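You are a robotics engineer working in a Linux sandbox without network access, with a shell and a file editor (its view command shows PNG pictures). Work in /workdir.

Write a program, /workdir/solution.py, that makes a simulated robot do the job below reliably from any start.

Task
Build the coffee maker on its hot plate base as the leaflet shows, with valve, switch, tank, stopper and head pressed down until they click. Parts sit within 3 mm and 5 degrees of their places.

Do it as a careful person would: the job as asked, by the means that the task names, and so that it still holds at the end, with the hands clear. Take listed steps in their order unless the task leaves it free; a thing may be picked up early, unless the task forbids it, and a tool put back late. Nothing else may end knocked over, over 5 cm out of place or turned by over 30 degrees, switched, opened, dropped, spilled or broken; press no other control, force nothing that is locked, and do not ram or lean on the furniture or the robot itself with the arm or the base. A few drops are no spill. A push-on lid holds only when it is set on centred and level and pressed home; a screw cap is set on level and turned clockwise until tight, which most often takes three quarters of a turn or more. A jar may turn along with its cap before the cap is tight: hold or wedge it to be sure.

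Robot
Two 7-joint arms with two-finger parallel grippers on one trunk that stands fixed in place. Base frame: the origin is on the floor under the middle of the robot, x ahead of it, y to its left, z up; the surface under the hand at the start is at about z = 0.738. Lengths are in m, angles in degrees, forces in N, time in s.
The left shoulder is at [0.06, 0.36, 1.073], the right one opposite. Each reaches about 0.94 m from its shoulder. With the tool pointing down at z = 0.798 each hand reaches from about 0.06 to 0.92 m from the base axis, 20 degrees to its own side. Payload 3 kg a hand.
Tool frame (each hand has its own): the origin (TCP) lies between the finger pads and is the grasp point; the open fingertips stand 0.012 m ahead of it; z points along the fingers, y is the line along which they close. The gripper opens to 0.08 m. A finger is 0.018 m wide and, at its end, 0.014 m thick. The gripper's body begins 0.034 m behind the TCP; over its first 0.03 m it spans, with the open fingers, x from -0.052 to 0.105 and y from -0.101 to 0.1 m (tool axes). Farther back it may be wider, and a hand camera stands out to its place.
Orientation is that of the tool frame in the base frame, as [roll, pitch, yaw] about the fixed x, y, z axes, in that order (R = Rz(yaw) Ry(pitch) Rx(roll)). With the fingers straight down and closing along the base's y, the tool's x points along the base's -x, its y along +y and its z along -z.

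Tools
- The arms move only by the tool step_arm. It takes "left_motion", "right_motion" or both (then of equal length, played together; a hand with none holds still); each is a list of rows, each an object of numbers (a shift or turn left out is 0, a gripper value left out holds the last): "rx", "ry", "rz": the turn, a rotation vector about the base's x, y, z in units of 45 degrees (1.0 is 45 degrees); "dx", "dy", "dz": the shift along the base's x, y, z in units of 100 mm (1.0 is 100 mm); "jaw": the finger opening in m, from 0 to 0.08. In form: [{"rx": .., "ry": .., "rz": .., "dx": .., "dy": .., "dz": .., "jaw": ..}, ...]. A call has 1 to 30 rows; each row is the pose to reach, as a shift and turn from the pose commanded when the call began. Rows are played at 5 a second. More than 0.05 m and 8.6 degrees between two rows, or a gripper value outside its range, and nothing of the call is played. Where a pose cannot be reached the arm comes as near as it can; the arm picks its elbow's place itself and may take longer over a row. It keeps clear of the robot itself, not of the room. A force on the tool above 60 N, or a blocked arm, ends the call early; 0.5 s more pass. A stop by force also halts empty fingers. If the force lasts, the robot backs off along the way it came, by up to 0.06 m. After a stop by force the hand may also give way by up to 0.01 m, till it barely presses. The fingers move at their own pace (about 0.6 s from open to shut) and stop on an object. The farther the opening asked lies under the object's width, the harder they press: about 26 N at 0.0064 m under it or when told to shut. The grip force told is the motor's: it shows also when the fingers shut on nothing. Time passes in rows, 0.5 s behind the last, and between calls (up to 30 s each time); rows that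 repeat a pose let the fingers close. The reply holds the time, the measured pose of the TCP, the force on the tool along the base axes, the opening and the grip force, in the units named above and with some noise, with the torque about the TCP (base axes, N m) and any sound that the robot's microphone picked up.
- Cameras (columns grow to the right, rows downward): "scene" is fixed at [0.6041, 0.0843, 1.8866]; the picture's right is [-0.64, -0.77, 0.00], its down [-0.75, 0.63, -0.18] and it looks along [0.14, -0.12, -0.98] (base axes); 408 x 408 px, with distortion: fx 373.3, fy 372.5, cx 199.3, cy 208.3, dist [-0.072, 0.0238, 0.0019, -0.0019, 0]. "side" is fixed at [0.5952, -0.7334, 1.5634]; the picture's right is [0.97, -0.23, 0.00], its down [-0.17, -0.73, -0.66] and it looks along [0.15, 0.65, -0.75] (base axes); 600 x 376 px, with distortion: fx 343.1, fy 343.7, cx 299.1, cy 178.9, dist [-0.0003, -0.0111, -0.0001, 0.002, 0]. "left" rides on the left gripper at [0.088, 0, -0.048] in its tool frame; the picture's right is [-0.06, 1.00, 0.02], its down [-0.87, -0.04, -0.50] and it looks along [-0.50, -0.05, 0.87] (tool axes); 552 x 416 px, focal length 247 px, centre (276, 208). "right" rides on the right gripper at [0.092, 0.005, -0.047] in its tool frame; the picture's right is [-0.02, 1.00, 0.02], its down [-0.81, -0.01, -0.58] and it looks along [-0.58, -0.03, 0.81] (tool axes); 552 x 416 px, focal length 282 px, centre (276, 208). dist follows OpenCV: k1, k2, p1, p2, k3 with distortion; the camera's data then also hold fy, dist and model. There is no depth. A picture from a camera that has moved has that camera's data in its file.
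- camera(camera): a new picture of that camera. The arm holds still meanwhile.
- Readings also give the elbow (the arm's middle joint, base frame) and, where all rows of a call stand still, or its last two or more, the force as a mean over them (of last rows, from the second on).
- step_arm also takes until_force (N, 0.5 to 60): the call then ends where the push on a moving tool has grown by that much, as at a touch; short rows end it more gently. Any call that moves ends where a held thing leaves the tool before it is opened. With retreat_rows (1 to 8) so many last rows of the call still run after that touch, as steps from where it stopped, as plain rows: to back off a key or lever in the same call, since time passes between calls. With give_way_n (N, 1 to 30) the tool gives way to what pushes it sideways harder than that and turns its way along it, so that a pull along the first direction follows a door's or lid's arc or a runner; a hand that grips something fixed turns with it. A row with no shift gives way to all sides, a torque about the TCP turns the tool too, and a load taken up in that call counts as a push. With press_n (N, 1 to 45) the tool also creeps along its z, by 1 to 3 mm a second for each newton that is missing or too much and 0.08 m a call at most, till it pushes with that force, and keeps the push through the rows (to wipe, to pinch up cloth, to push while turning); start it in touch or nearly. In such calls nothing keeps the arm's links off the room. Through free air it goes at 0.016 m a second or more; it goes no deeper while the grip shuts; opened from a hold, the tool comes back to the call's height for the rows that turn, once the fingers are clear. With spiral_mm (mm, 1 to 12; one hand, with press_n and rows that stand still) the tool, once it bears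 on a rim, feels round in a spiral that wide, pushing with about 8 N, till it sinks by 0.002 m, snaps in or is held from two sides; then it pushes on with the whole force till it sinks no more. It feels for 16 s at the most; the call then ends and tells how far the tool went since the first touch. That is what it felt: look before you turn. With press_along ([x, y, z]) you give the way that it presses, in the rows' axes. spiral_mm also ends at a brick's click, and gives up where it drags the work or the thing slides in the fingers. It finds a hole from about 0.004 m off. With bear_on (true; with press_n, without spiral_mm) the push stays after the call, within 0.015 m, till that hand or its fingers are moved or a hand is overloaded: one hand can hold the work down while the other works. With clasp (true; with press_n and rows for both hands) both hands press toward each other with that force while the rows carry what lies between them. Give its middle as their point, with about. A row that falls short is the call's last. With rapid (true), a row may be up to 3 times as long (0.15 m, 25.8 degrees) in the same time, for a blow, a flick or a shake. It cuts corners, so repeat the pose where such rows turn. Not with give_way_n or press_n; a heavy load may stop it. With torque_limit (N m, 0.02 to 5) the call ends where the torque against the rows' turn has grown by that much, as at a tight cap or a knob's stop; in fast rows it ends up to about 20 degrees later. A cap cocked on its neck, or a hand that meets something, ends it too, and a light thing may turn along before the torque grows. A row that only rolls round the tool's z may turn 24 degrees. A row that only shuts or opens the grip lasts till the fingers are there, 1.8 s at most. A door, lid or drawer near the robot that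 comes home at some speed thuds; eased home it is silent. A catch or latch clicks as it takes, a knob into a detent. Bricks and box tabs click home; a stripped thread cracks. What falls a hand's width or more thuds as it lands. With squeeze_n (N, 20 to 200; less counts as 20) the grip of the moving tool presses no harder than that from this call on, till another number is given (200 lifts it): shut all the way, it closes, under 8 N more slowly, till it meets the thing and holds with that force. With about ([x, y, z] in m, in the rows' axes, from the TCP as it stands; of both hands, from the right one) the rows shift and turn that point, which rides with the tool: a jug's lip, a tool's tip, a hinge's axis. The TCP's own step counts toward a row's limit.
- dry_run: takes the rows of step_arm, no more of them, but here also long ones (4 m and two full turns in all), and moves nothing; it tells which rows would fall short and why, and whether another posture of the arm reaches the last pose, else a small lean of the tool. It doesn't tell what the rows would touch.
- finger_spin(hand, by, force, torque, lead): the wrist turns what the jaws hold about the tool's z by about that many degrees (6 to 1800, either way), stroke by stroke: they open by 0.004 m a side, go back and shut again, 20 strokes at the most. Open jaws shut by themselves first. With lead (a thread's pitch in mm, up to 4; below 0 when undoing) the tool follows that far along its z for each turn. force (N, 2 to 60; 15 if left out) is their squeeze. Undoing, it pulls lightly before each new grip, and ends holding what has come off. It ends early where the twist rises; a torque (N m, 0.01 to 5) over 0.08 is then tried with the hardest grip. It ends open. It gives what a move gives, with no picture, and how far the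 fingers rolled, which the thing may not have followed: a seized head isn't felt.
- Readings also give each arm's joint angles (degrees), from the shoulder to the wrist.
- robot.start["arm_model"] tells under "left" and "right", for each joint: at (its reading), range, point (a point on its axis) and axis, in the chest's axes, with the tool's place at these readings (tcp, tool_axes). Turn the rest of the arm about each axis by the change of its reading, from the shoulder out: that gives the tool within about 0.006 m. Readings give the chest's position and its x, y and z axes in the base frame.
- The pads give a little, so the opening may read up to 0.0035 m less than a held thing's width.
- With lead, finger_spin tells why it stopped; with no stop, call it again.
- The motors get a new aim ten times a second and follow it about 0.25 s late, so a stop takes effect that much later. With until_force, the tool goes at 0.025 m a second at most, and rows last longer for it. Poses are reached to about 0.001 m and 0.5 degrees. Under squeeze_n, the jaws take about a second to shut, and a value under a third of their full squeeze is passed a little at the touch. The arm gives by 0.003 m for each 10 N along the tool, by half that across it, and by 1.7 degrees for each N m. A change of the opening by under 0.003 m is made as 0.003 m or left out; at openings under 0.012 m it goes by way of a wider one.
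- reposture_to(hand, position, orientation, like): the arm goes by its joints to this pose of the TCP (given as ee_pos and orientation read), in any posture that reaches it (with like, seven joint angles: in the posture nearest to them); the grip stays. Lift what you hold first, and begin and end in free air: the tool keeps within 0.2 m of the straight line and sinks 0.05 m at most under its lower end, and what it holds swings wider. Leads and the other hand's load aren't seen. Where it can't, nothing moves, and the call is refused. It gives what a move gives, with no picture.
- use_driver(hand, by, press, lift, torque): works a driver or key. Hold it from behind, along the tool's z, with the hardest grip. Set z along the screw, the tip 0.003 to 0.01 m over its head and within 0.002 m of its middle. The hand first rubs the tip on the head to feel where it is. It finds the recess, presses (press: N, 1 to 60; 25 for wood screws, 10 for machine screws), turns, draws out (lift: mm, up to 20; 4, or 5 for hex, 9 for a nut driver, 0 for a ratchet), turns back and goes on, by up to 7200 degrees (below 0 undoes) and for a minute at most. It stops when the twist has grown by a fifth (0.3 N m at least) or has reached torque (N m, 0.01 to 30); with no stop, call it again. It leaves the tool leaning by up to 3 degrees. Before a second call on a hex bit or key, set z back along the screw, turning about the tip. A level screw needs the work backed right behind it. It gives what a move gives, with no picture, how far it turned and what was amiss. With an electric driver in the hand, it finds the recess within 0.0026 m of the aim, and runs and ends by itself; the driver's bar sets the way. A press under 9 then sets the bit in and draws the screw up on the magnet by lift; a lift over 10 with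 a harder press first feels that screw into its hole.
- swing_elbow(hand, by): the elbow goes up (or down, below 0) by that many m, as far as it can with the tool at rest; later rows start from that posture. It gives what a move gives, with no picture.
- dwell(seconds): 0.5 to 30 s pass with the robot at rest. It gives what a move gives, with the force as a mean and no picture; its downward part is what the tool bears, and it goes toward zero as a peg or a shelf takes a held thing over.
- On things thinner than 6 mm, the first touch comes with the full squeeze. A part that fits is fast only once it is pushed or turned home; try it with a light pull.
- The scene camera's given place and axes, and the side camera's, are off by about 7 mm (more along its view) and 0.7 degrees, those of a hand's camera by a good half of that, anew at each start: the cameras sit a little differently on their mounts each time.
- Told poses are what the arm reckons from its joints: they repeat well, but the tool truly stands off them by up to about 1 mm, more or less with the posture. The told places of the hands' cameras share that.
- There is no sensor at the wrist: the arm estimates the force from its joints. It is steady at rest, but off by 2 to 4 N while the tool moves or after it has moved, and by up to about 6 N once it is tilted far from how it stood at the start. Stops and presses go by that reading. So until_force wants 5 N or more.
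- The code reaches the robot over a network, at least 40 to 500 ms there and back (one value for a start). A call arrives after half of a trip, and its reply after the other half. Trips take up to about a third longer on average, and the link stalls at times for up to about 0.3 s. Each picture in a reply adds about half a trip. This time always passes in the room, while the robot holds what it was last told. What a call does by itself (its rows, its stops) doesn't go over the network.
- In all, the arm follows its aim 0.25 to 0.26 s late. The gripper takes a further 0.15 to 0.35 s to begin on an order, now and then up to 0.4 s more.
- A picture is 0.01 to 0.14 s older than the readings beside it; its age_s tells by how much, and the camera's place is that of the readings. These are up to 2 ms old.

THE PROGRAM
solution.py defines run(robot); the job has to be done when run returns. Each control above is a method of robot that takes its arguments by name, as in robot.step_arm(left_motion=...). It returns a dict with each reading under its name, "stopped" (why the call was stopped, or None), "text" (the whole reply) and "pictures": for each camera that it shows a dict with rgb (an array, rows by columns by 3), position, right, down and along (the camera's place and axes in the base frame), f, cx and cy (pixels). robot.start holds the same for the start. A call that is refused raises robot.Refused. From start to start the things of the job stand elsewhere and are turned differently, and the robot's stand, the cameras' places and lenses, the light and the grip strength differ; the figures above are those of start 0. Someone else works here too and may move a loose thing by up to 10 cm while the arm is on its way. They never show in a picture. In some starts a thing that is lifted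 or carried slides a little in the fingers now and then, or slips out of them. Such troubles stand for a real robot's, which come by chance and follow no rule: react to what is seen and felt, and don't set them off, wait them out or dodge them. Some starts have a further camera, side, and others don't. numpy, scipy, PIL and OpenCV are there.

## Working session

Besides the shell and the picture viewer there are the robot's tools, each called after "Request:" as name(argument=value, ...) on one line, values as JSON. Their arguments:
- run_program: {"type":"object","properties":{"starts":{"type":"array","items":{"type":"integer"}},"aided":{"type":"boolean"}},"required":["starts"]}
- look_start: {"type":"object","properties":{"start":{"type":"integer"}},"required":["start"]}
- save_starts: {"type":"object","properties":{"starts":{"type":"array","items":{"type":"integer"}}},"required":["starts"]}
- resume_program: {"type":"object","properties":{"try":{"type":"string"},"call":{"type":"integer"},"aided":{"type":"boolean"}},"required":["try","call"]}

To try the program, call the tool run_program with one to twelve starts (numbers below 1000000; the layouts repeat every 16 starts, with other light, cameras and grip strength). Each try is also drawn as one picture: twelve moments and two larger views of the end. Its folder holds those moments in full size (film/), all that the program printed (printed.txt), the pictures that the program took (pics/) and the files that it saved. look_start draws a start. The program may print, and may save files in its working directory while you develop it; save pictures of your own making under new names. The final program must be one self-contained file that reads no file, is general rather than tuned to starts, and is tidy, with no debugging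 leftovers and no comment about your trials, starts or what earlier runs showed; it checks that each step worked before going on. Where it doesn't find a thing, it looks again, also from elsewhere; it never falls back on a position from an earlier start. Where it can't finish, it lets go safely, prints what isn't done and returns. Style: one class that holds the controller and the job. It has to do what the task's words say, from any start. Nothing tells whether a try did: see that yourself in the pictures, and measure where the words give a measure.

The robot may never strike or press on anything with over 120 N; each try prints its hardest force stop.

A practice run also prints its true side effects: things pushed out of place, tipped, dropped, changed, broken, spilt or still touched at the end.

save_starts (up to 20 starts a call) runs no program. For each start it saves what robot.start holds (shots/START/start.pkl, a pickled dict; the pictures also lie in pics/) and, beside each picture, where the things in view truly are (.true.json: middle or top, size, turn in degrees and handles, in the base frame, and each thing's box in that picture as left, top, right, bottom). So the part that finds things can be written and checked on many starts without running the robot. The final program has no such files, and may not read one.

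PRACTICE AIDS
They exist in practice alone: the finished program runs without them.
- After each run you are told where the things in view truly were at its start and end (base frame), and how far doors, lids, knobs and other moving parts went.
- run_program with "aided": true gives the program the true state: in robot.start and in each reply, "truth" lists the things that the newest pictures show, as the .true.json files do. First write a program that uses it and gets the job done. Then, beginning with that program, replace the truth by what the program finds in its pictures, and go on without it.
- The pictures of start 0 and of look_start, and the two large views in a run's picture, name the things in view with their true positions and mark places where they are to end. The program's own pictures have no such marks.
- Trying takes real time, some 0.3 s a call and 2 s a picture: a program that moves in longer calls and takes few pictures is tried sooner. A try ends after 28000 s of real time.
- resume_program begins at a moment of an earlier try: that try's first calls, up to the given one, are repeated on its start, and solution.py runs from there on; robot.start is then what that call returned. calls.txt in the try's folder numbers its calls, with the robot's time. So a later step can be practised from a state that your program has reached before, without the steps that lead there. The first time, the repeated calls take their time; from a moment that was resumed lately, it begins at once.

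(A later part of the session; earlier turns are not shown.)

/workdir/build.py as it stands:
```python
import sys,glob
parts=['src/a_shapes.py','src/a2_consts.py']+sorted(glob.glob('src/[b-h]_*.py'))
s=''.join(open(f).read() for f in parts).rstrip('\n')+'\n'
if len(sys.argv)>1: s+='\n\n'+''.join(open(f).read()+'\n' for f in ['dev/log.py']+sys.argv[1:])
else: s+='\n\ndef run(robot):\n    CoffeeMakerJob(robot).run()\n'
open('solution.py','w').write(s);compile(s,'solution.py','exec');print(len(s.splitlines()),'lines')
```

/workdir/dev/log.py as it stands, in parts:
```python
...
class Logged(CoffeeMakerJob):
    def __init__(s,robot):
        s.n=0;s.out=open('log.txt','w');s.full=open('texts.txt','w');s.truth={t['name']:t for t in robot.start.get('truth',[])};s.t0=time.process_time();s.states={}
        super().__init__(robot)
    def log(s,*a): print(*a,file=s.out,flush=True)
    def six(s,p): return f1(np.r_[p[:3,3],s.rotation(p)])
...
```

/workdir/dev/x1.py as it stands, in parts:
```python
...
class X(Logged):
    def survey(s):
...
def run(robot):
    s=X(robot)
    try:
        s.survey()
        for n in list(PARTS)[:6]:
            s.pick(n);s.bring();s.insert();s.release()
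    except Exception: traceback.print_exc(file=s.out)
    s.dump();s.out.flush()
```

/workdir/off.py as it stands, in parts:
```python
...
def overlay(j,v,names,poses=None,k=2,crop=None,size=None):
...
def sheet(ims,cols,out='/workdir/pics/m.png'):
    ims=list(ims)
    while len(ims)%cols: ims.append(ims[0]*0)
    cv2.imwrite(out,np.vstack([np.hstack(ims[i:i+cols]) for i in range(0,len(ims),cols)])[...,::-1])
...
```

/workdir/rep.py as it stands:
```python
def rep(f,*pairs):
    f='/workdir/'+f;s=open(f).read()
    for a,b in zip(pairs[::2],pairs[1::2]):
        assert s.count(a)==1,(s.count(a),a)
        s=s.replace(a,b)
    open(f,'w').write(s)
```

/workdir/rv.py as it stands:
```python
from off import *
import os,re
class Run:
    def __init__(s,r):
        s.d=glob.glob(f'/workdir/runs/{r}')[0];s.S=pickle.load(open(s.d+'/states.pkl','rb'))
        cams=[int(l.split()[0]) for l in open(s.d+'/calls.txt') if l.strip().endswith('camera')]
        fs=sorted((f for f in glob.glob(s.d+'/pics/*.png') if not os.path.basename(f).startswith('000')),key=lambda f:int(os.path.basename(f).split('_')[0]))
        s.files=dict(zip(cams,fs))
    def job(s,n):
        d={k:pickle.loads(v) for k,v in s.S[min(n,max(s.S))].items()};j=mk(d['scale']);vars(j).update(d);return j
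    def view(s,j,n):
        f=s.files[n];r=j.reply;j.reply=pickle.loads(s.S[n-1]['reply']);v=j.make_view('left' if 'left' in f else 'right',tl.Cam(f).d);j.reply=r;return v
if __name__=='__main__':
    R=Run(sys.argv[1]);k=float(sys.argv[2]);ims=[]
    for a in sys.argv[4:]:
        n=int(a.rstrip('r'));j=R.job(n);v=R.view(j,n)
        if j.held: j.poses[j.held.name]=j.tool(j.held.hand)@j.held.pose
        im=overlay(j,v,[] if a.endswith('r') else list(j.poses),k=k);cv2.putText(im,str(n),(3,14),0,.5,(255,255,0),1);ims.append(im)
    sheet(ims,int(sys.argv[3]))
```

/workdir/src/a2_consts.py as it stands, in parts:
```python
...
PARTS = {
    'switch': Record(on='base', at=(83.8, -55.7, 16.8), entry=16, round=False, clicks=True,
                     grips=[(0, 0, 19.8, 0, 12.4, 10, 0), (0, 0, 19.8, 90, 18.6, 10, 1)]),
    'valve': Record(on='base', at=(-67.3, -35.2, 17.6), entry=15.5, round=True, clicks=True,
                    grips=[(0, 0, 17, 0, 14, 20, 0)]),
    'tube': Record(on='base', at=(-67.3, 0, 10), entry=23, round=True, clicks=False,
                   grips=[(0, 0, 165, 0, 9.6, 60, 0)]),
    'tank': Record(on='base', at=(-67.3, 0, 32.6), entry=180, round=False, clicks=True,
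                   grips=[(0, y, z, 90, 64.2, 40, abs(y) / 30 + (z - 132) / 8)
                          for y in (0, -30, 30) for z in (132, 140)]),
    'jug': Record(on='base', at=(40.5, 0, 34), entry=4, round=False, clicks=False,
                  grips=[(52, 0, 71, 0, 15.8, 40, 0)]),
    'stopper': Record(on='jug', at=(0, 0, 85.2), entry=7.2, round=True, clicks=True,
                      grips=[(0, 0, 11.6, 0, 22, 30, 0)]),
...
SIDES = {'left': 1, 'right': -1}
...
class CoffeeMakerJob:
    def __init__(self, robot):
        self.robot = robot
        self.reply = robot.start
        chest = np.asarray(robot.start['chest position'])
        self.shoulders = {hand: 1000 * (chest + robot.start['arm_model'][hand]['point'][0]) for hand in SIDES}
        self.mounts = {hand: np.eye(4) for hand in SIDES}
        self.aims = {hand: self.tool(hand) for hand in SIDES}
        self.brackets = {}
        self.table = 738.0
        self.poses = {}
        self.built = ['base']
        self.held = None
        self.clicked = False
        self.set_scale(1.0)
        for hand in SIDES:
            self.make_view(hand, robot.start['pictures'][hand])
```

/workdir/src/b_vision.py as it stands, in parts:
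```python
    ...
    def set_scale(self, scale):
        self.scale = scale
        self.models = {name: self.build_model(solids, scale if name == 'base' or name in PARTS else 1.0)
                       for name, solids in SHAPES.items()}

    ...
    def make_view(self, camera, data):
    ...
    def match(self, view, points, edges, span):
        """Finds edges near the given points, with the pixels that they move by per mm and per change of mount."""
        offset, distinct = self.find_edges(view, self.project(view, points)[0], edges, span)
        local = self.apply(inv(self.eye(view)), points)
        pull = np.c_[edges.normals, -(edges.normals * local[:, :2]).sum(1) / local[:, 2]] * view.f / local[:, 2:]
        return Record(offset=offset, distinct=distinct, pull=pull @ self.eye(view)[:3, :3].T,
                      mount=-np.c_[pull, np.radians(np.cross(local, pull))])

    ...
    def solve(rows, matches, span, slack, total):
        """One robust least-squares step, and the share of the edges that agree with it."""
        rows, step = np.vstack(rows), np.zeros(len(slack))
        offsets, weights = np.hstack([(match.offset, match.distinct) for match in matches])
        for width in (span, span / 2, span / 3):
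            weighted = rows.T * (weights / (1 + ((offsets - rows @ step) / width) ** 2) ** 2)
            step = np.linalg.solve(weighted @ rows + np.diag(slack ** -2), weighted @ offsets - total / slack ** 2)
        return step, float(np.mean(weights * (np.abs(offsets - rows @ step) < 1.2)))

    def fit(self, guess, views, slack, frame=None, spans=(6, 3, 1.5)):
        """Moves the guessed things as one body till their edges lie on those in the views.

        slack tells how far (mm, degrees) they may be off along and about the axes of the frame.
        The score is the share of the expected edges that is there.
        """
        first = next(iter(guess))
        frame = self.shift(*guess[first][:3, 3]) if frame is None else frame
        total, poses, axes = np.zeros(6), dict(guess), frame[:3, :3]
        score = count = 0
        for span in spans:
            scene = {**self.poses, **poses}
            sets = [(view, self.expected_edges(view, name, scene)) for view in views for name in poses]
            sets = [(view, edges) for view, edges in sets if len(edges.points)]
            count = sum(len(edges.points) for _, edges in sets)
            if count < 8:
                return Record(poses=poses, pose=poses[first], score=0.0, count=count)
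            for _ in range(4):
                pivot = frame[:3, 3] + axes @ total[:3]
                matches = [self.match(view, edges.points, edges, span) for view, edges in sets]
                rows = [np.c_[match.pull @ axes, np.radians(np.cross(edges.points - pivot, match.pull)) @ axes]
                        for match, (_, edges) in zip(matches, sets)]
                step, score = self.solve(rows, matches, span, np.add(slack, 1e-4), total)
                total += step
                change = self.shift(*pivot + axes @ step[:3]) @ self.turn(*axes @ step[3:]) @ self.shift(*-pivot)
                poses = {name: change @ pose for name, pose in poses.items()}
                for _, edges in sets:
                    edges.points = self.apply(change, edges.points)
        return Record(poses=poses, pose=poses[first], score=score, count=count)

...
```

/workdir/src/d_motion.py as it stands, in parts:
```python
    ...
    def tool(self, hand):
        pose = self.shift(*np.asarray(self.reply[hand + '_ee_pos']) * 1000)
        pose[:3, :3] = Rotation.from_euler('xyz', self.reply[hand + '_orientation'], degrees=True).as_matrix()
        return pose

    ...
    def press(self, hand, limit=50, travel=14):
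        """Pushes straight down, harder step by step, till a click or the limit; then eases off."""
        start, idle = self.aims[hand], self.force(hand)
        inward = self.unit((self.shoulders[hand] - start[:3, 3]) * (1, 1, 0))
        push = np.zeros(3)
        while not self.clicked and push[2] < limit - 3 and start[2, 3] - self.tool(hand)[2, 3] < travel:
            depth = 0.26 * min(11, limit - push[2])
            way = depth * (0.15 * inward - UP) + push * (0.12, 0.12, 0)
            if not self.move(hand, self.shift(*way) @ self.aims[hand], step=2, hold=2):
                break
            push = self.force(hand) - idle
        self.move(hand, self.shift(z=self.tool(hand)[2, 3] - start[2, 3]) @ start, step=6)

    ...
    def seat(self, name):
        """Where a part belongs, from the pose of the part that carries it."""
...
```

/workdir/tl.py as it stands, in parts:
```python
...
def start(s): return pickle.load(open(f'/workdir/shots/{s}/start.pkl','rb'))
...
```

```bash
cd /workdir; f=$(ls -d runs/*_start10 | tail -1); grep -v '^  #' $f/log.txt | cut -c1-200; awk '/^touch/{p=1} /^true/{p=0} p' $f/log.txt | grep '#.* step' | cut -c1-200
```

```text
cal 0.9160720899546363 0.9995887300048215 735.8428720047337 735.0 ['[-3.0 1.0 -4.3 -0.3 0.2 -0.0]', '[3.0 -2.1 2.7 0.2 0.0 -0.2]']
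===== switch left 9.148740288306975
pre 0.96 179 [-0.1 0.5 -0.0 0.0 0.0 -0.1]
pre 0.94 180 [0.2 0.3 -0.0 0.0 0.0 0.0]
at [-0.2 -0.1 0.1 -0.1 0.3 -0.1]
width 17.7 18.59235037808968
inhand 0.97 95 [-0.3 -0.0 0.3 0.1 1.3 -0.0]
machine 0.81 341 [0.1 1.5 -0.0 -0.0 -0.0 0.5]
inhand 0.89 58 [-0.2 0.0 0.0 -0.2 2.5 0.0]
machine 0.66 320 [-0.2 -0.1 -0.0 0.0 -0.0 0.3]
inhand 0.84 56 [0.5 -0.0 -0.6 0.0 2.0 0.0]
over [0.6 -0.5 18.8 -0.1 0.2 0.1] False
touch [0.5 -0.6 16.0 -0.1 0.2 0.1] False
spiral [0.9 -3.4 9.3 -0.5 0.2 -0.3] False
press [0.9 -3.2 8.1 -0.4 0.2 -0.3] False
true [1.1 -2.1 7.5 0.0 0.0 -0.1]
RESULT switch 0.96 [-2.2 -2.6 2.5 -0.8 0.5 -0.8] true [-1.9 -2.1 1.5 0.0 0.0 -1.1] 0 False
===== valve left 10.313927258867155
pre 1.00 72 [-0.1 -0.4 0.0 -0.0 -0.0 0.0]
pre 0.88 78 [-0.0 0.3 0.0 -0.0 0.0 -0.0]
at [0.1 0.1 0.3 0.1 -0.2 -0.2]
width 13.5 13.994242220067502
inhand 1.00 52 [-0.1 0.1 0.2 -0.0 -3.0 0.0]
machine 0.83 299 [-0.9 -0.1 -0.0 -0.0 -0.0 -1.2]
inhand 0.98 52 [0.2 0.0 -0.4 0.2 1.3 0.0]
machine 0.73 241 [-0.4 0.1 -0.0 -0.0 0.0 0.1]
inhand 0.98 53 [0.2 0.0 -0.0 0.1 -0.2 0.0]
over [0.3 0.1 17.5 0.1 -0.2 0.3] False
touch [0.2 0.4 14.3 0.0 -0.2 0.3] False
spiral [0.1 -0.6 6.5 -0.1 0.1 0.2] False
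press [-0.1 -0.6 0.4 0.3 0.1 0.2] True
true [0.6 -0.1 0.1 0.0 0.0 0.1]
RESULT valve 0.94 [0.1 0.1 0.4 0.9 0.2 0.2] true [0.6 -0.1 0.1 0.0 0.0 0.1] 1 True
===== tube left 4.308913208466413
pre 0.98 112 [-0.2 -0.1 -0.0 -0.0 -0.0 0.0]
pre 0.97 158 [0.3 0.1 -0.0 -0.0 -0.0 -0.0]
at [-0.2 0.1 -0.6 0.3 -0.1 0.1]
width 9.6 9.596051808046287
inhand 1.00 171 [0.1 0.1 -0.2 0.0 -0.3 -0.0]
machine 0.80 206 [0.2 -0.6 -0.0 0.0 0.0 0.1]
inhand 1.00 168 [-0.0 0.0 -0.3 -0.1 0.2 0.0]
machine 0.83 290 [0.1 0.5 -0.0 -0.0 0.0 -0.1]
inhand 1.00 163 [-0.0 0.0 -0.2 0.0 0.1 -0.0]
over [0.4 0.5 26.2 0.1 -0.1 -0.2] False
touch [-0.2 -0.1 7.9 0.0 -0.0 -0.2] False
true [0.2 -0.2 7.7 0.0 0.0 -61.9]
RESULT tube 1.00 [-0.2 -0.3 7.3 0.4 -0.4 -0.2] true [-0.8 -1.2 7.7 0.0 0.0 -61.9] 1 False
===== tank left 3.6008651564264307
pre 1.00 153 [0.0 0.1 0.0 -0.0 -0.0 -0.1]
pre 0.93 153 [0.1 0.0 0.0 -0.0 -0.0 -0.0]
at [-0.2 0.3 0.1 0.1 -0.2 -0.2]
width 64.5 64.17359646630955
inhand 0.75 154 [0.3 0.4 -0.1 -0.0 0.0 -0.1]
machine 0.00 0 [0.0 0.0 0.0 0.0 0.0 -0.0]
inhand 0.92 153 [-0.0 0.0 -0.2 0.1 -0.2 0.0]
machine 0.00 0 [0.0 0.0 0.0 0.0 0.0 -0.0]
inhand 0.91 153 [-0.3 0.1 0.1 0.0 0.1 -0.0]
over [0.0 0.4 182.7 0.2 0.0 -0.3] False
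touch [0.0 0.9 1.9 0.1 0.0 -0.3] False
press [0.2 0.9 0.6 0.4 -0.2 -0.3] True
true [0.2 -0.2 0.7 0.0 0.0 0.1]
RESULT tank 1.00 [-0.1 -0.8 0.7 -0.1 -0.0 -0.3] true [0.2 -0.2 0.7 0.0 0.0 0.1] 0 True
===== jug right 1.717769843456408
pre 0.57 201 [0.5 0.1 0.0 0.0 0.0 0.0]
pre 0.52 244 [-0.3 0.1 0.0 -0.0 0.0 0.1]
at [-0.6 0.5 0.0 0.1 -0.1 0.1]
width 15.6 15.79350193407618
inhand 0.63 101 [-0.0 0.0 0.1 0.2 -0.1 -0.5]
machine 0.63 268 [-0.3 -1.0 -0.0 -0.0 0.0 0.6]
inhand 0.52 128 [-0.8 0.0 0.2 0.6 -1.6 -0.1]
machine 0.66 262 [-0.4 0.4 -0.0 -0.0 0.0 -0.5]
inhand 0.54 125 [0.4 -0.0 -0.2 -0.4 0.5 0.0]
over [-0.0 -0.1 7.2 -0.2 0.0 -0.3] False
touch [-0.6 0.2 3.2 -0.2 0.3 0.0] False
true [1.2 0.9 3.0 0.0 0.0 -1.0]
RESULT jug 0.62 [1.3 -0.4 1.2 -0.3 -0.8 -0.6] true [1.2 0.9 2.0 0.0 0.0 -1.0] 0 False
===== stopper right 4.024749710003218
pre 0.99 168 [-0.0 0.1 -0.0 -0.0 0.0 -0.0]
pre 0.76 340 [0.2 0.2 -0.0 -0.0 0.0 -0.0]
at [-0.6 0.0 -0.7 -0.0 -0.1 -0.0]
width 22.2 21.990952060106075
inhand 0.91 224 [-0.6 0.5 0.4 -0.1 -0.1 0.0]
machine 0.59 456 [-0.9 0.2 0.0 -0.0 0.0 0.1]
inhand 0.71 200 [0.0 0.1 0.0 -0.0 -0.1 -0.0]
machine 0.57 543 [0.1 0.2 0.0 -0.0 0.0 0.1]
inhand 0.71 194 [-0.0 -0.0 -0.0 -0.0 0.0 -0.0]
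over [-0.1 0.6 10.5 0.0 0.2 0.3] False
touch [-0.3 0.4 1.7 0.0 0.2 0.3] False
press [-0.4 0.4 0.5 -0.1 0.1 -0.2] True
true [-0.4 0.4 0.6 0.0 -0.0 104.8]
RESULT stopper 0.85 [-0.1 0.0 0.3 0.1 0.3 -0.2] true [0.6 0.4 0.6 0.0 -0.0 104.8] 0 True
  #45 step l 3 [0.0 0.0 0.0] {'press_n': 12, 'spiral_mm': 3, 'press_along': [0, 0, -1]} -> [594.3 -31.9 794.1] F [-1.1 4.1 8.4] w17.7 g34 q -1 108 -24 21 59 {'stopped': 'it sank and bears again, or is
  #46 step l 6 [-0.3 0.3 -2.9]  -> [594.3 -31.9 794.1] F [-1.8 3.0 6.5] w17.7 g34 q -1 108 -24 21 59 
  #47 step l 6 [-0.4 0.1 -2.9]  -> [594.3 -31.9 794.1] F [-1.1 2.6 11.4] w17.7 g34 q -1 108 -24 21 59 
  #48 step l 6 [-0.3 0.1 -2.9]  -> [594.3 -31.9 794.1] F [-3.0 4.5 17.3] w17.7 g34 q -1 108 -24 21 59 
  #49 step l 6 [-0.6 0.3 -2.9]  -> [594.3 -31.9 794.0] F [-2.7 6.5 21.0] w17.7 g34 q -1 108 -24 21 59 
  #50 step l 6 [-0.5 0.5 -2.9]  -> [594.3 -31.9 794.0] F [-2.0 6.2 25.9] w17.7 g34 q -1 108 -24 20 59 
  #51 step l 6 [-0.4 0.5 -2.9]  -> [594.3 -31.9 793.9] F [-1.3 5.9 30.9] w17.7 g34 q -1 108 -24 20 59 
  #52 step l 6 [-0.4 0.5 -2.9]  -> [594.4 -31.9 793.8] F [-4.5 6.6 36.6] w17.7 g34 q -1 108 -24 20 59 
  #53 step l 6 [-0.8 0.6 -2.9]  -> [594.4 -31.8 793.7] F [-0.3 5.5 40.7] w17.7 g34 q -1 108 -24 20 59 
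  #54 step l 6 [-0.2 0.4 -2.9]  -> [594.2 -32.0 793.7] F [-2.4 7.5 46.5] w17.7 g34 q -1 108 -24 20 59 
  #55 step l 6 [-0.5 0.7 -2.9]  -> [594.2 -32.0 793.5] F [-1.1 6.9 49.4] w17.7 g34 q -1 108 -24 20 59 
  #56 step l 6 [-0.3 0.5 -2.3]  -> [594.3 -31.9 793.3] F [-1.7 5.4 52.6] w17.7 g34 q -1 108 -24 19 59 
  #57 step l 4 [-0.2 0.3 -1.5]  -> [594.5 -32.1 793.0] F [-2.8 6.6 56.4] w17.7 g34 q -1 108 -24 19 59 
  #58 step l 9 [5.0 -4.7 31.4]  -> [594.4 -31.9 792.9] F [-0.8 1.3 0.2] w17.7 g34 q -1 108 -24 21 58 
  #85 step l 3 [0.0 0.0 0.0] {'press_n': 12, 'spiral_mm': 3, 'press_along': [0, 0, -1]} -> [616.7 122.4 788.5] F [-1.2 1.2 8.3] w13.5 g34 q 10 108 -6 40 26 {'stopped': 'it sank and bears again, or is 
  #86 step l 6 [-0.4 0.2 -2.9]  -> [616.7 122.3 788.5] F [-2.7 2.6 7.3] w13.5 g34 q 10 108 -6 40 26 
  #87 step l 6 [-0.6 0.3 -2.9]  -> [616.7 122.4 788.4] F [-3.2 2.1 13.0] w13.5 g34 q 10 108 -6 40 26 
  #88 step l 6 [-0.6 0.3 -2.9]  -> [616.7 122.4 788.3] F [-3.7 1.6 18.6] w13.5 g34 q 10 108 -6 40 26 
  #89 step l 6 [-0.7 0.2 -2.9]  -> [616.7 122.4 787.6] F [-3.7 3.2 21.1] w13.5 g34 q 10 108 -6 40 26 
  #90 step l 6 [-0.7 0.4 -2.9]  -> [616.7 122.4 787.6] F [-4.0 2.7 26.1] w13.5 g35 q 10 108 -6 40 26 
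  #91 step l 6 [-0.7 0.3 -2.9]  -> [616.5 122.3 783.7] F [-3.0 1.6 26.9] w13.5 g34 q 10 108 -6 39 26 
  #92 step l 6 [-0.6 0.2 -2.9]  -> [616.4 122.6 782.3] F [-3.3 1.7 27.7] w13.5 g34 q 10 108 -6 39 26 {'heard': 'snap'}
  #93 step l 6 [4.3 -1.9 13.8]  -> [616.5 122.6 782.4] F [-2.0 2.4 3.0] w13.5 g34 q 10 108 -6 39 26 
  #147 step l 6 [-0.4 0.2 -2.9]  -> [682.8 122.0 914.0] F [-2.6 0.5 6.0] w64.5 g34 q 14 94 -7 57 24 
  #148 step l 6 [-0.3 0.2 -2.9]  -> [682.6 122.1 913.9] F [-1.9 0.1 9.7] w64.5 g34 q 14 94 -7 57 24 
  #149 step l 6 [-0.3 0.2 -2.9]  -> [681.9 122.1 913.1] F [-4.5 0.1 14.3] w64.5 g34 q 14 95 -7 56 24 {'heard': 'snap'}
  #150 step l 5 [1.0 -0.5 7.5]  -> [681.9 122.1 913.1] F [-3.2 0.2 2.1] w64.5 g35 q 14 95 -7 56 24 
  #205 step r 6 [-0.4 -0.2 -2.9]  -> [652.0 14.6 882.7] F [-1.1 0.0 7.5] w22.2 g34 q 6 85 -8 57 -37 
  #206 step r 6 [-0.4 -0.3 -2.9]  -> [652.2 15.0 882.7] F [-0.5 -0.2 12.2] w22.2 g35 q 6 85 -8 57 -37 
  #207 step r 6 [-0.4 -0.3 -2.9]  -> [652.1 14.7 882.6] F [-0.6 1.2 15.2] w22.2 g34 q 6 85 -8 57 -37 
  #208 step r 6 [-0.4 -0.2 -2.9]  -> [652.2 15.0 882.5] F [-0.9 -0.6 20.3] w22.2 g34 q 6 85 -8 57 -37 
  #209 step r 6 [-0.4 -0.4 -2.9]  -> [652.1 15.0 882.4] F [-0.6 -0.2 24.7] w22.2 g35 q 6 86 -8 56 -36 
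  #210 step r 6 [-0.4 -0.3 -2.9]  -> [652.0 14.9 881.4] F [-1.1 -1.8 28.7] w22.2 g34 q 6 85 -8 57 -37 {'heard': 'snap'}
  #211 step r 6 [2.3 1.8 15.8]  -> [652.2 14.9 881.6] F [-0.7 0.2 3.8] w22.2 g34 q 6 85 -8 57 -37 
```

```bash
cd /workdir && grep -E 'cam|=====' runs/009_start10/log.txt | awk '{printf "%s ", ($1=="====="?$2:$1)}'; cat > crop.py <<'EOF'
from rv import *
# crop.py RUN size cols n:name[:r] ...
R=Run(sys.argv[1]);ims=[]
for a in sys.argv[4:]:
    n,name,*raw=a.split(':');n=int(n);j=R.job(n);v=R.view(j,n)
    if j.held: j.poses[j.held.name]=v.tool@j.held.pose if v.camera==j.held.hand else j.tool(j.held.hand)@j.held.pose
    im=overlay(j,v,[] if raw else [name],crop=name,size=int(sys.argv[2]));cv2.putText(im,a,(3,14),0,.5,(255,255,0),1);ims.append(im)
sheet(ims,int(sys.argv[3]))
EOF
```

```text
#5 #7 #9 #11 #13 #17 #19 #21 #23 switch #27 #29 #36 #38 #40 #59 #63 #65 valve #67 #69 #76 #78 #80 #94 #98 #100 tube #102 #104 #111 #113 #115 #120 #124 #126 tank #128 #130 #137 #139 #141 #151 #155 #157 jug #161 #163 #170 #172 #174 #179 #183 #185 stopper #187 #189 #196 #198 #200 #212 #216 #218 
```

```bash
cd /workdir && python3 crop.py 009_start10 380 5 29:switch 36:switch:r 36:switch 40:switch 76:valve:r 76:valve 27:base 36:base 40:base 80:base 163:jug 170:jug 189:stopper 198:stopper 141:tank
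```

```text
(no output)
```

View /workdir/pics/m.png

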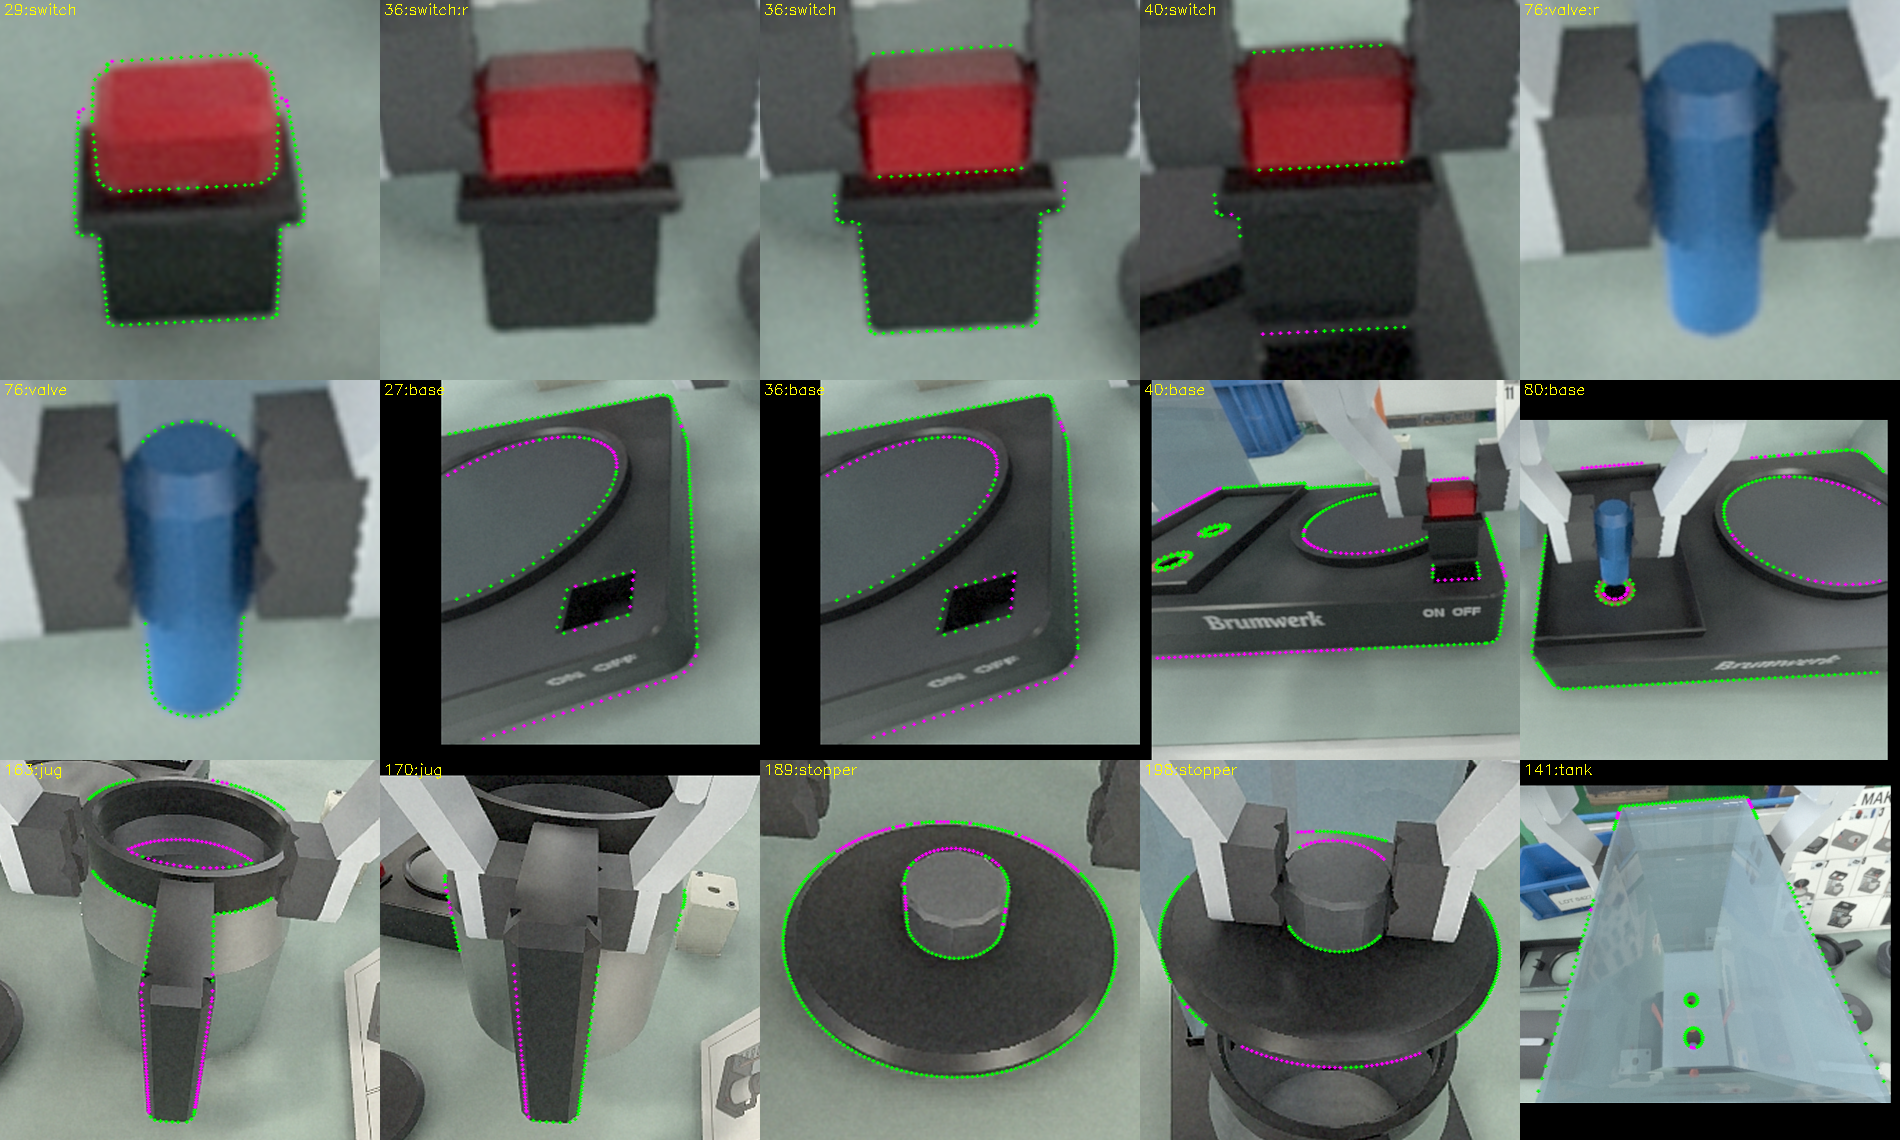

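```bash
cd /workdir && python3 - <<'EOF'
from rep import rep
rep('src/b_vision.py',"""        return Record(offset=offset, distinct=distinct, pull=""","""        blur = np.hypot(0.5, 0.3 * view.f / local[:, 2])
        weight = distinct / blur ** 2 / (1 + len(points) / 12)
        return Record(offset=offset, distinct=distinct, blur=blur, weight=weight, pull=""",
"""        offsets, weights = np.hstack([(match.offset, match.distinct) for match in matches])
        for width in (span, span / 2, span / 3):
            weighted = rows.T * (weights / (1 + ((offsets - rows @ step) / width) ** 2) ** 2)
""","""        offsets, distinct, blur, weights = np.hstack([(m.offset, m.distinct, m.blur, m.weight) for m in matches])
        for width in (span, span / 2, span / 3):
            weighted = rows.T * (weights / (1 + ((offsets - rows @ step) / np.maximum(width, 1.5 * blur)) ** 2) ** 2)
""","np.mean(weights * (np.abs(offsets - rows @ step) < 1.2))","np.mean(distinct * (np.abs(offsets - rows @ step) < 2 * blur))",
"spans=(6, 3, 1.5)):","spans=(7, 4, 2.5)):")
rep('src/a2_consts.py',"at=(-67.3, 0, 10), entry=23","at=(-67.3, 0, 17.7), entry=15.5","at=(-67.3, 0, 32.6), entry=180","at=(-67.3, 0, 33.1), entry=186","at=(40.5, 0, 34)","at=(41, 0, 36.2)","at=(0, 0, 85.2)","at=(0, 0, 85.6)","-35.2, 17.6)","-35.2, 17.8)")
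rep('src/d_motion.py',"depth = 0.26 * min(11, limit - push[2])","depth = 0.33 * min(15, limit - push[2] + 2)")
rep('build.py',"if len(sys.argv)>1: s+=","""import os,pickle,base64,zlib
if os.environ.get('RES'):
    r,n=os.environ['RES'].split(':');S=pickle.load(open(f'runs/{r}/states.pkl','rb'))
    s+='\\nRESUME=%r,%r\\n'%(int(n),base64.b64encode(zlib.compress(pickle.dumps(S[int(n)]))))
if len(sys.argv)>1: s+=""")
rep('dev/log.py',"        super().__init__(robot)\n","""        super().__init__(robot);s.resumed='RESUME' in globals()
        if s.resumed:
            import base64,zlib
            s.n=RESUME[0];vars(s).update({k:pickle.loads(v) for k,v in pickle.loads(zlib.decompress(base64.b64decode(RESUME[1]))).items()});s.set_scale(s.scale)
""")
rep('dev/x1.py',"""        s.survey()
        for n in list(PARTS)[:6]:
""","""        if not s.resumed: s.survey()
        else:
            s.poses['stopper']=s.seat('stopper');s.built.append('stopper')
        for n in [n for n in PARTS if n not in s.built]:
""")
EOF
RES=009_start10:217 python3 build.py dev/x1.py
```

```text
894 lines
```

Request:
resume_program(try="009_start10", call=217, aided=true)

```text
start 10: the program crashed; ended at 420 s after 0 calls; force stops 0; side effects: none; picture: runs/010_start10/film.png
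truly, at the start (base frame, m): hot plate base middle [0.651, 0.054, 0.755], turned -90.0 degrees; riser tube middle [0.857, 0.046, 0.839], turned -89.0 degrees; steel jug middle [0.776, -0.159, 0.782], turned -79.0 degrees; filter cone middle [0.761, -0.333, 0.764], turned -75.0 degrees; mesh filter middle [0.619, -0.365, 0.762], turned -122.0 degrees; spray arm middle [0.578, -0.161, 0.743], turned -96.0 degrees; top cover middle [0.638, 0.444, 0.748], turned -92.0 degrees; inlet valve middle [0.599, 0.231, 0.755], turned -89.0 degrees; rocker switch middle [0.625, -0.11, 0.749], turned -105.0 degrees; water tank middle [0.746, 0.216, 0.813], turned -84.0 degrees; jug stopper middle [0.672, -0.2, 0.747], turned -72.0 degrees; brew head middle [0.806, 0.463, 0.759], turned -90.0 degrees; leaflet middle [0.96, -0.297, 0.865], turned -88.0 degrees
truly, at the end (base frame, m): hot plate base middle [0.652, 0.055, 0.755], turned -90.0 degrees; riser tube middle [0.652, 0.122, 0.854], turned -152.0 degrees; steel jug middle [0.652, -0.006, 0.818], turned -91.0 degrees; filter cone middle [0.761, -0.333, 0.764], turned -75.0 degrees; mesh filter middle [0.619, -0.365, 0.762], turned -122.0 degrees; spray arm middle [0.578, -0.161, 0.743], turned -96.0 degrees; top cover middle [0.638, 0.444, 0.748], turned -92.0 degrees; inlet valve middle [0.617, 0.122, 0.77], turned -90.0 degrees; rocker switch middle [0.596, -0.029, 0.768], turned -90.0 degrees; water tank middle [0.652, 0.122, 0.847], turned -90.0 degrees; jug stopper middle [0.652, 0.014, 0.868], turned 15.0 degrees; brew head middle [0.806, 0.463, 0.759], turned -90.0 degrees
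Traceback (most recent call last):
  File "solution.py", line 885, in run
    s=X(robot)
  File "solution.py", line 797, in __init__
    super().__init__(robot);s.resumed='RESUME' in globals()
    ~~~~~~~~~~~~~~~~^^^^^^^
  File "solution.py", line 187, in __init__
    self.make_view(hand, robot.start['pictures'][hand])
                         ~~~~~~~~~~~~~~~~~~~~~~~^^^^^^
KeyError: 'left'
```

```bash
cd /workdir; f=$(ls -d runs/* | tail -1); echo $f; grep -v '^  #' $f/log.txt | cut -c1-200; awk '/^touch/{p=1} /^true/{p=0} p' $f/log.txt | grep '#.* step' | cut -c1-200
```

```text
runs/010_start10
```

```bash
cd /workdir && python3 - <<'EOF'
from rep import rep
rep('src/a2_consts.py',"""        for hand in SIDES:
            self.make_view(hand, robot.start['pictures'][hand])
""","")
rep('dev/log.py',"        super().__init__(robot);","        robot.start.setdefault('arm_model',{h:{'point':[[.06,.36*g,0]]} for h,g in SIDES.items()})\n        super().__init__(robot);")
EOF
RES=009_start10:217 python3 build.py dev/x1.py
```

```text
893 lines
```

Request:
resume_program(try="009_start10", call=217, aided=true)

```text
start 10: the program ran to its end; ended at 711 s after 143 calls; force stops 0; side effects: none; picture: runs/011_start10/film.png
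truly, at the start (base frame, m): hot plate base middle [0.651, 0.054, 0.755], turned -90.0 degrees; riser tube middle [0.857, 0.046, 0.839], turned -89.0 degrees; steel jug middle [0.776, -0.159, 0.782], turned -79.0 degrees; filter cone middle [0.761, -0.333, 0.764], turned -75.0 degrees; mesh filter middle [0.619, -0.365, 0.762], turned -122.0 degrees; spray arm middle [0.578, -0.161, 0.743], turned -96.0 degrees; top cover middle [0.638, 0.444, 0.748], turned -92.0 degrees; inlet valve middle [0.599, 0.231, 0.755], turned -89.0 degrees; rocker switch middle [0.625, -0.11, 0.749], turned -105.0 degrees; water tank middle [0.746, 0.216, 0.813], turned -84.0 degrees; jug stopper middle [0.672, -0.2, 0.747], turned -72.0 degrees; brew head middle [0.806, 0.463, 0.759], turned -90.0 degrees; leaflet middle [0.96, -0.297, 0.865], turned -88.0 degrees
truly, at the end (base frame, m): hot plate base middle [0.651, 0.054, 0.755], turned -90.0 degrees; steel jug middle [0.651, -0.003, 0.818], turned -90.0 degrees; filter cone middle [0.651, 0.016, 0.914], turned -61.0 degrees; mesh filter middle [0.651, 0.016, 0.916], turned -89.0 degrees; spray arm middle [0.65, 0.065, 0.952], turned -90.0 degrees; top cover middle [0.659, 0.054, 0.973], turned -91.0 degrees; rocker switch middle [0.596, -0.03, 0.768], turned -89.0 degrees; water tank middle [0.651, 0.122, 0.847], turned -90.0 degrees; jug stopper middle [0.651, 0.017, 0.868], turned 15.0 degrees; brew head middle [0.651, 0.056, 0.94], turned -90.0 degrees
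```

```bash
cd /workdir; f=$(ls -d runs/* | tail -1); echo $f; grep -v '^  #' $f/log.txt | cut -c1-200; awk '/^touch/{p=1} /^true/{p=0} p' $f/log.txt | grep '#.* step' | cut -c1-200
```

```text
runs/011_start10
===== head left 3.0428956646038072
pre 0.93 623 [-0.1 0.7 -0.0 -0.0 0.0 -0.3]
pre 0.93 477 [0.1 0.5 -0.0 -0.0 -0.0 -0.0]
at [0.0 0.8 -1.0 0.1 -0.2 0.3]
width 6.8999999999999995 6.49732674503134
inhand 0.98 288 [-0.3 0.0 0.3 -0.2 0.0 0.2]
machine 0.74 419 [1.3 1.1 -0.0 0.0 -0.0 0.2]
inhand 0.91 257 [0.0 -0.0 -0.1 0.0 0.1 0.0]
machine 0.69 412 [0.3 -0.0 -0.0 0.0 -0.0 0.1]
inhand 0.96 260 [-0.0 0.0 0.1 -0.0 -0.1 -0.0]
over [-0.1 -0.2 10.7 -0.1 -0.0 -0.1] False
touch [-0.6 0.0 2.8 -0.1 0.1 -0.1] False
press [-0.6 0.0 -0.8 0.1 -0.0 -0.4] True
true [-1.1 -0.9 -0.5 0.0 0.0 -0.5]
RESULT head 0.91 [-1.4 -0.4 -0.7 0.1 -0.1 -0.4] true [-1.1 -0.9 -0.5 0.0 0.0 -0.5] 0 True
===== cone right 4.0080946260367165
MOVED [803.0 -297.0 735.9 0.0 0.0 -77.0] [760.7 -332.6 735.8 0.0 0.0 -75.0]
===== cone right 4.140108390038769
pre 0.95 165 [0.1 -0.2 -0.0 -0.0 0.0 -0.0]
pre 0.90 153 [-0.1 0.2 -0.0 -0.0 0.0 -0.0]
at [0.1 -0.1 -0.5 0.1 0.0 0.1]
width 3.3 3.098725063014947
inhand 0.76 157 [0.3 0.2 0.3 -0.1 1.2 0.2]
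machine 0.71 758 [-0.8 -0.5 -0.0 0.0 -0.0 0.1]
inhand 0.97 140 [-0.3 0.2 0.2 0.0 -1.3 -0.2]
machine 0.66 740 [-0.3 0.4 -0.0 0.0 0.0 0.0]
inhand 0.92 125 [0.0 0.1 0.0 0.0 0.0 0.0]
over [-0.1 0.2 23.1 0.1 -0.1 0.1] False
touch [0.2 -0.2 1.3 -0.0 0.3 -0.0] False
true [1.0 -0.1 2.1 0.0 -0.0 28.4]
RESULT cone 0.96 [0.4 -0.7 1.4 -0.9 -0.0 -0.0] true [1.0 -0.1 1.1 0.0 -0.0 28.4] 0 False
===== mesh right 3.7174241263034276
pre 0.98 530 [0.1 0.1 -0.0 -0.0 -0.0 -0.5]
pre 0.98 427 [-0.0 0.3 -0.0 -0.0 -0.0 0.1]
at [0.0 -0.6 -0.0 0.1 -0.1 0.2]
width 7.2 7.596874348036643
inhand 0.96 602 [-0.4 -0.2 0.0 -0.6 -0.1 -0.1]
machine 0.58 397 [-0.1 -0.1 0.0 -0.0 -0.0 -0.2]
inhand 0.98 588 [0.1 -0.1 -0.0 0.0 0.1 0.0]
machine 0.52 492 [0.1 0.0 0.0 -0.0 0.0 0.2]
inhand 0.97 480 [-0.0 -0.0 0.0 0.0 -0.1 0.0]
over [0.4 0.4 33.8 0.2 -0.3 0.4] False
touch [0.7 -0.1 1.3 0.2 -0.3 0.4] False
true [0.6 -0.3 1.0 0.0 0.0 0.4]
RESULT mesh 0.73 [0.2 -0.1 0.9 -0.0 0.4 -0.5] true [0.6 -0.3 1.0 0.0 0.0 0.4] 0 False
===== arm right 7.0203512674739095
pre 0.84 153 [0.4 -0.2 -0.0 0.0 -0.0 0.3]
pre 0.94 152 [-0.0 0.6 0.0 0.0 -0.0 -0.3]
at [-0.3 -0.0 -0.2 0.0 -0.2 -0.1]
width 12.9 12.394900252059788
inhand 1.00 149 [0.3 0.1 -0.2 0.0 0.8 0.0]
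machine 0.75 764 [0.3 -0.2 -0.0 0.0 -0.0 0.2]
inhand 0.84 147 [0.2 -0.0 -0.3 -0.1 -0.3 -0.0]
machine 0.70 1096 [-0.3 -0.4 -0.0 0.0 -0.0 0.5]
inhand 1.00 147 [0.1 0.0 -0.1 0.1 0.2 0.0]
over [-0.5 -0.4 13.4 -0.3 0.1 -0.0] False
touch [-0.7 -0.1 11.5 0.1 0.5 0.0] False
true [-1.9 0.4 11.0 0.0 0.0 -0.2]
RESULT arm 0.76 [-1.4 -0.2 6.8 -0.8 5.4 0.2] true [-0.9 0.3 7.0 0.0 0.0 -0.2] 6 False
===== cover left 4.44724184385821
pre 1.00 346 [0.7 0.6 0.0 0.0 -0.0 0.2]
pre 0.98 265 [0.5 0.1 0.0 -0.0 0.0 -0.0]
at [-0.4 0.1 -0.9 0.2 0.0 0.2]
width 13.2 11.795147014056894
inhand 0.94 151 [0.1 0.0 -0.3 0.0 0.1 0.2]
machine 0.00 0 [0.0 0.0 0.0 0.0 -0.0 0.0]
inhand 0.90 160 [0.1 0.0 0.0 -0.0 -0.2 0.1]
machine 0.00 0 [0.0 0.0 0.0 0.0 -0.0 0.0]
inhand 0.96 160 [0.0 -0.0 -0.1 0.0 0.1 -0.1]
over [0.4 0.3 10.3 0.1 -0.1 0.1] False
touch [0.4 0.6 7.2 0.1 0.1 0.1] False
spiral [2.7 3.8 5.4 -1.4 1.9 -1.5] False
true [2.6 4.0 5.1 0.0 0.0 -1.2]
RESULT cover 0.90 [3.1 8.5 4.7 3.0 -0.5 -2.5] true [3.7 8.0 4.1 0.0 0.0 -2.2] 3 False
  #239 step l 7 [-0.7 0.3 -5.0]  -> [651.9 79.7 943.5] F [-3.0 2.0 3.8] w6.9 g34 q 5 106 -6 45 29 
  #240 step l 7 [-0.8 0.4 -5.0]  -> [651.8 79.6 943.2] F [-1.2 2.4 11.6] w6.9 g34 q 5 106 -6 45 29 
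  #241 step l 7 [-0.6 0.5 -5.0]  -> [651.9 79.9 942.5] F [-0.1 2.1 19.3] w6.9 g34 q 5 106 -6 44 29 {'heard': 'snap'}
  #242 step l 5 [2.1 -1.2 11.2]  -> [652.0 79.9 942.5] F [-1.4 1.5 1.3] w6.9 g34 q 5 106 -6 44 29 
  #353 step l 3 [0.0 0.0 0.0] {'press_n': 12, 'spiral_mm': 3, 'press_along': [0, 0, -1]} -> [655.5 53.6 985.8] F [-1.9 1.0 8.9] w13.2 g34 q 9 98 5 54 -67 {'the left tool went since the first touch': [
```

```bash
cd /workdir && grep -E 'cam|=====' runs/011_start10/log.txt | awk '{printf "%s ", ($1=="====="?$2:$1)}'; grep '#353' runs/011_start10/log.txt | cut -c150-; sed -n '1p;$p' runs/011_start10/calls.txt; python3 - <<'EOF'
from rep import rep
rep('rv.py',"s.files=dict(zip(cams,fs))","s.files=dict(zip(cams[::-1],fs[::-1]))")
EOF
python3 rv.py 011_start10 1.15 3 $(grep -E 'cam|=====' runs/011_start10/log.txt | awk '/===== arm/{p=1} /===== cover/{p=0} p&&/cam/{print substr($1,2)"r"}' | tail -6)
```

```text
head #221 #223 #230 #232 #234 #243 #247 #249 cone #253 cone #255 #257 #264 #266 #268 #273 #277 #279 mesh #281 #283 #290 #292 #294 #299 #303 #305 arm #307 #309 #316 #318 #320 #325 #329 #331 cover #335 #337 #344 #346 #348 #354 #358 #360  -67 {'the left tool went since the first touch': [0.0036, -0.003, -0.0014]}
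1 2.4 s step_arm
360 711.0 s camera
```

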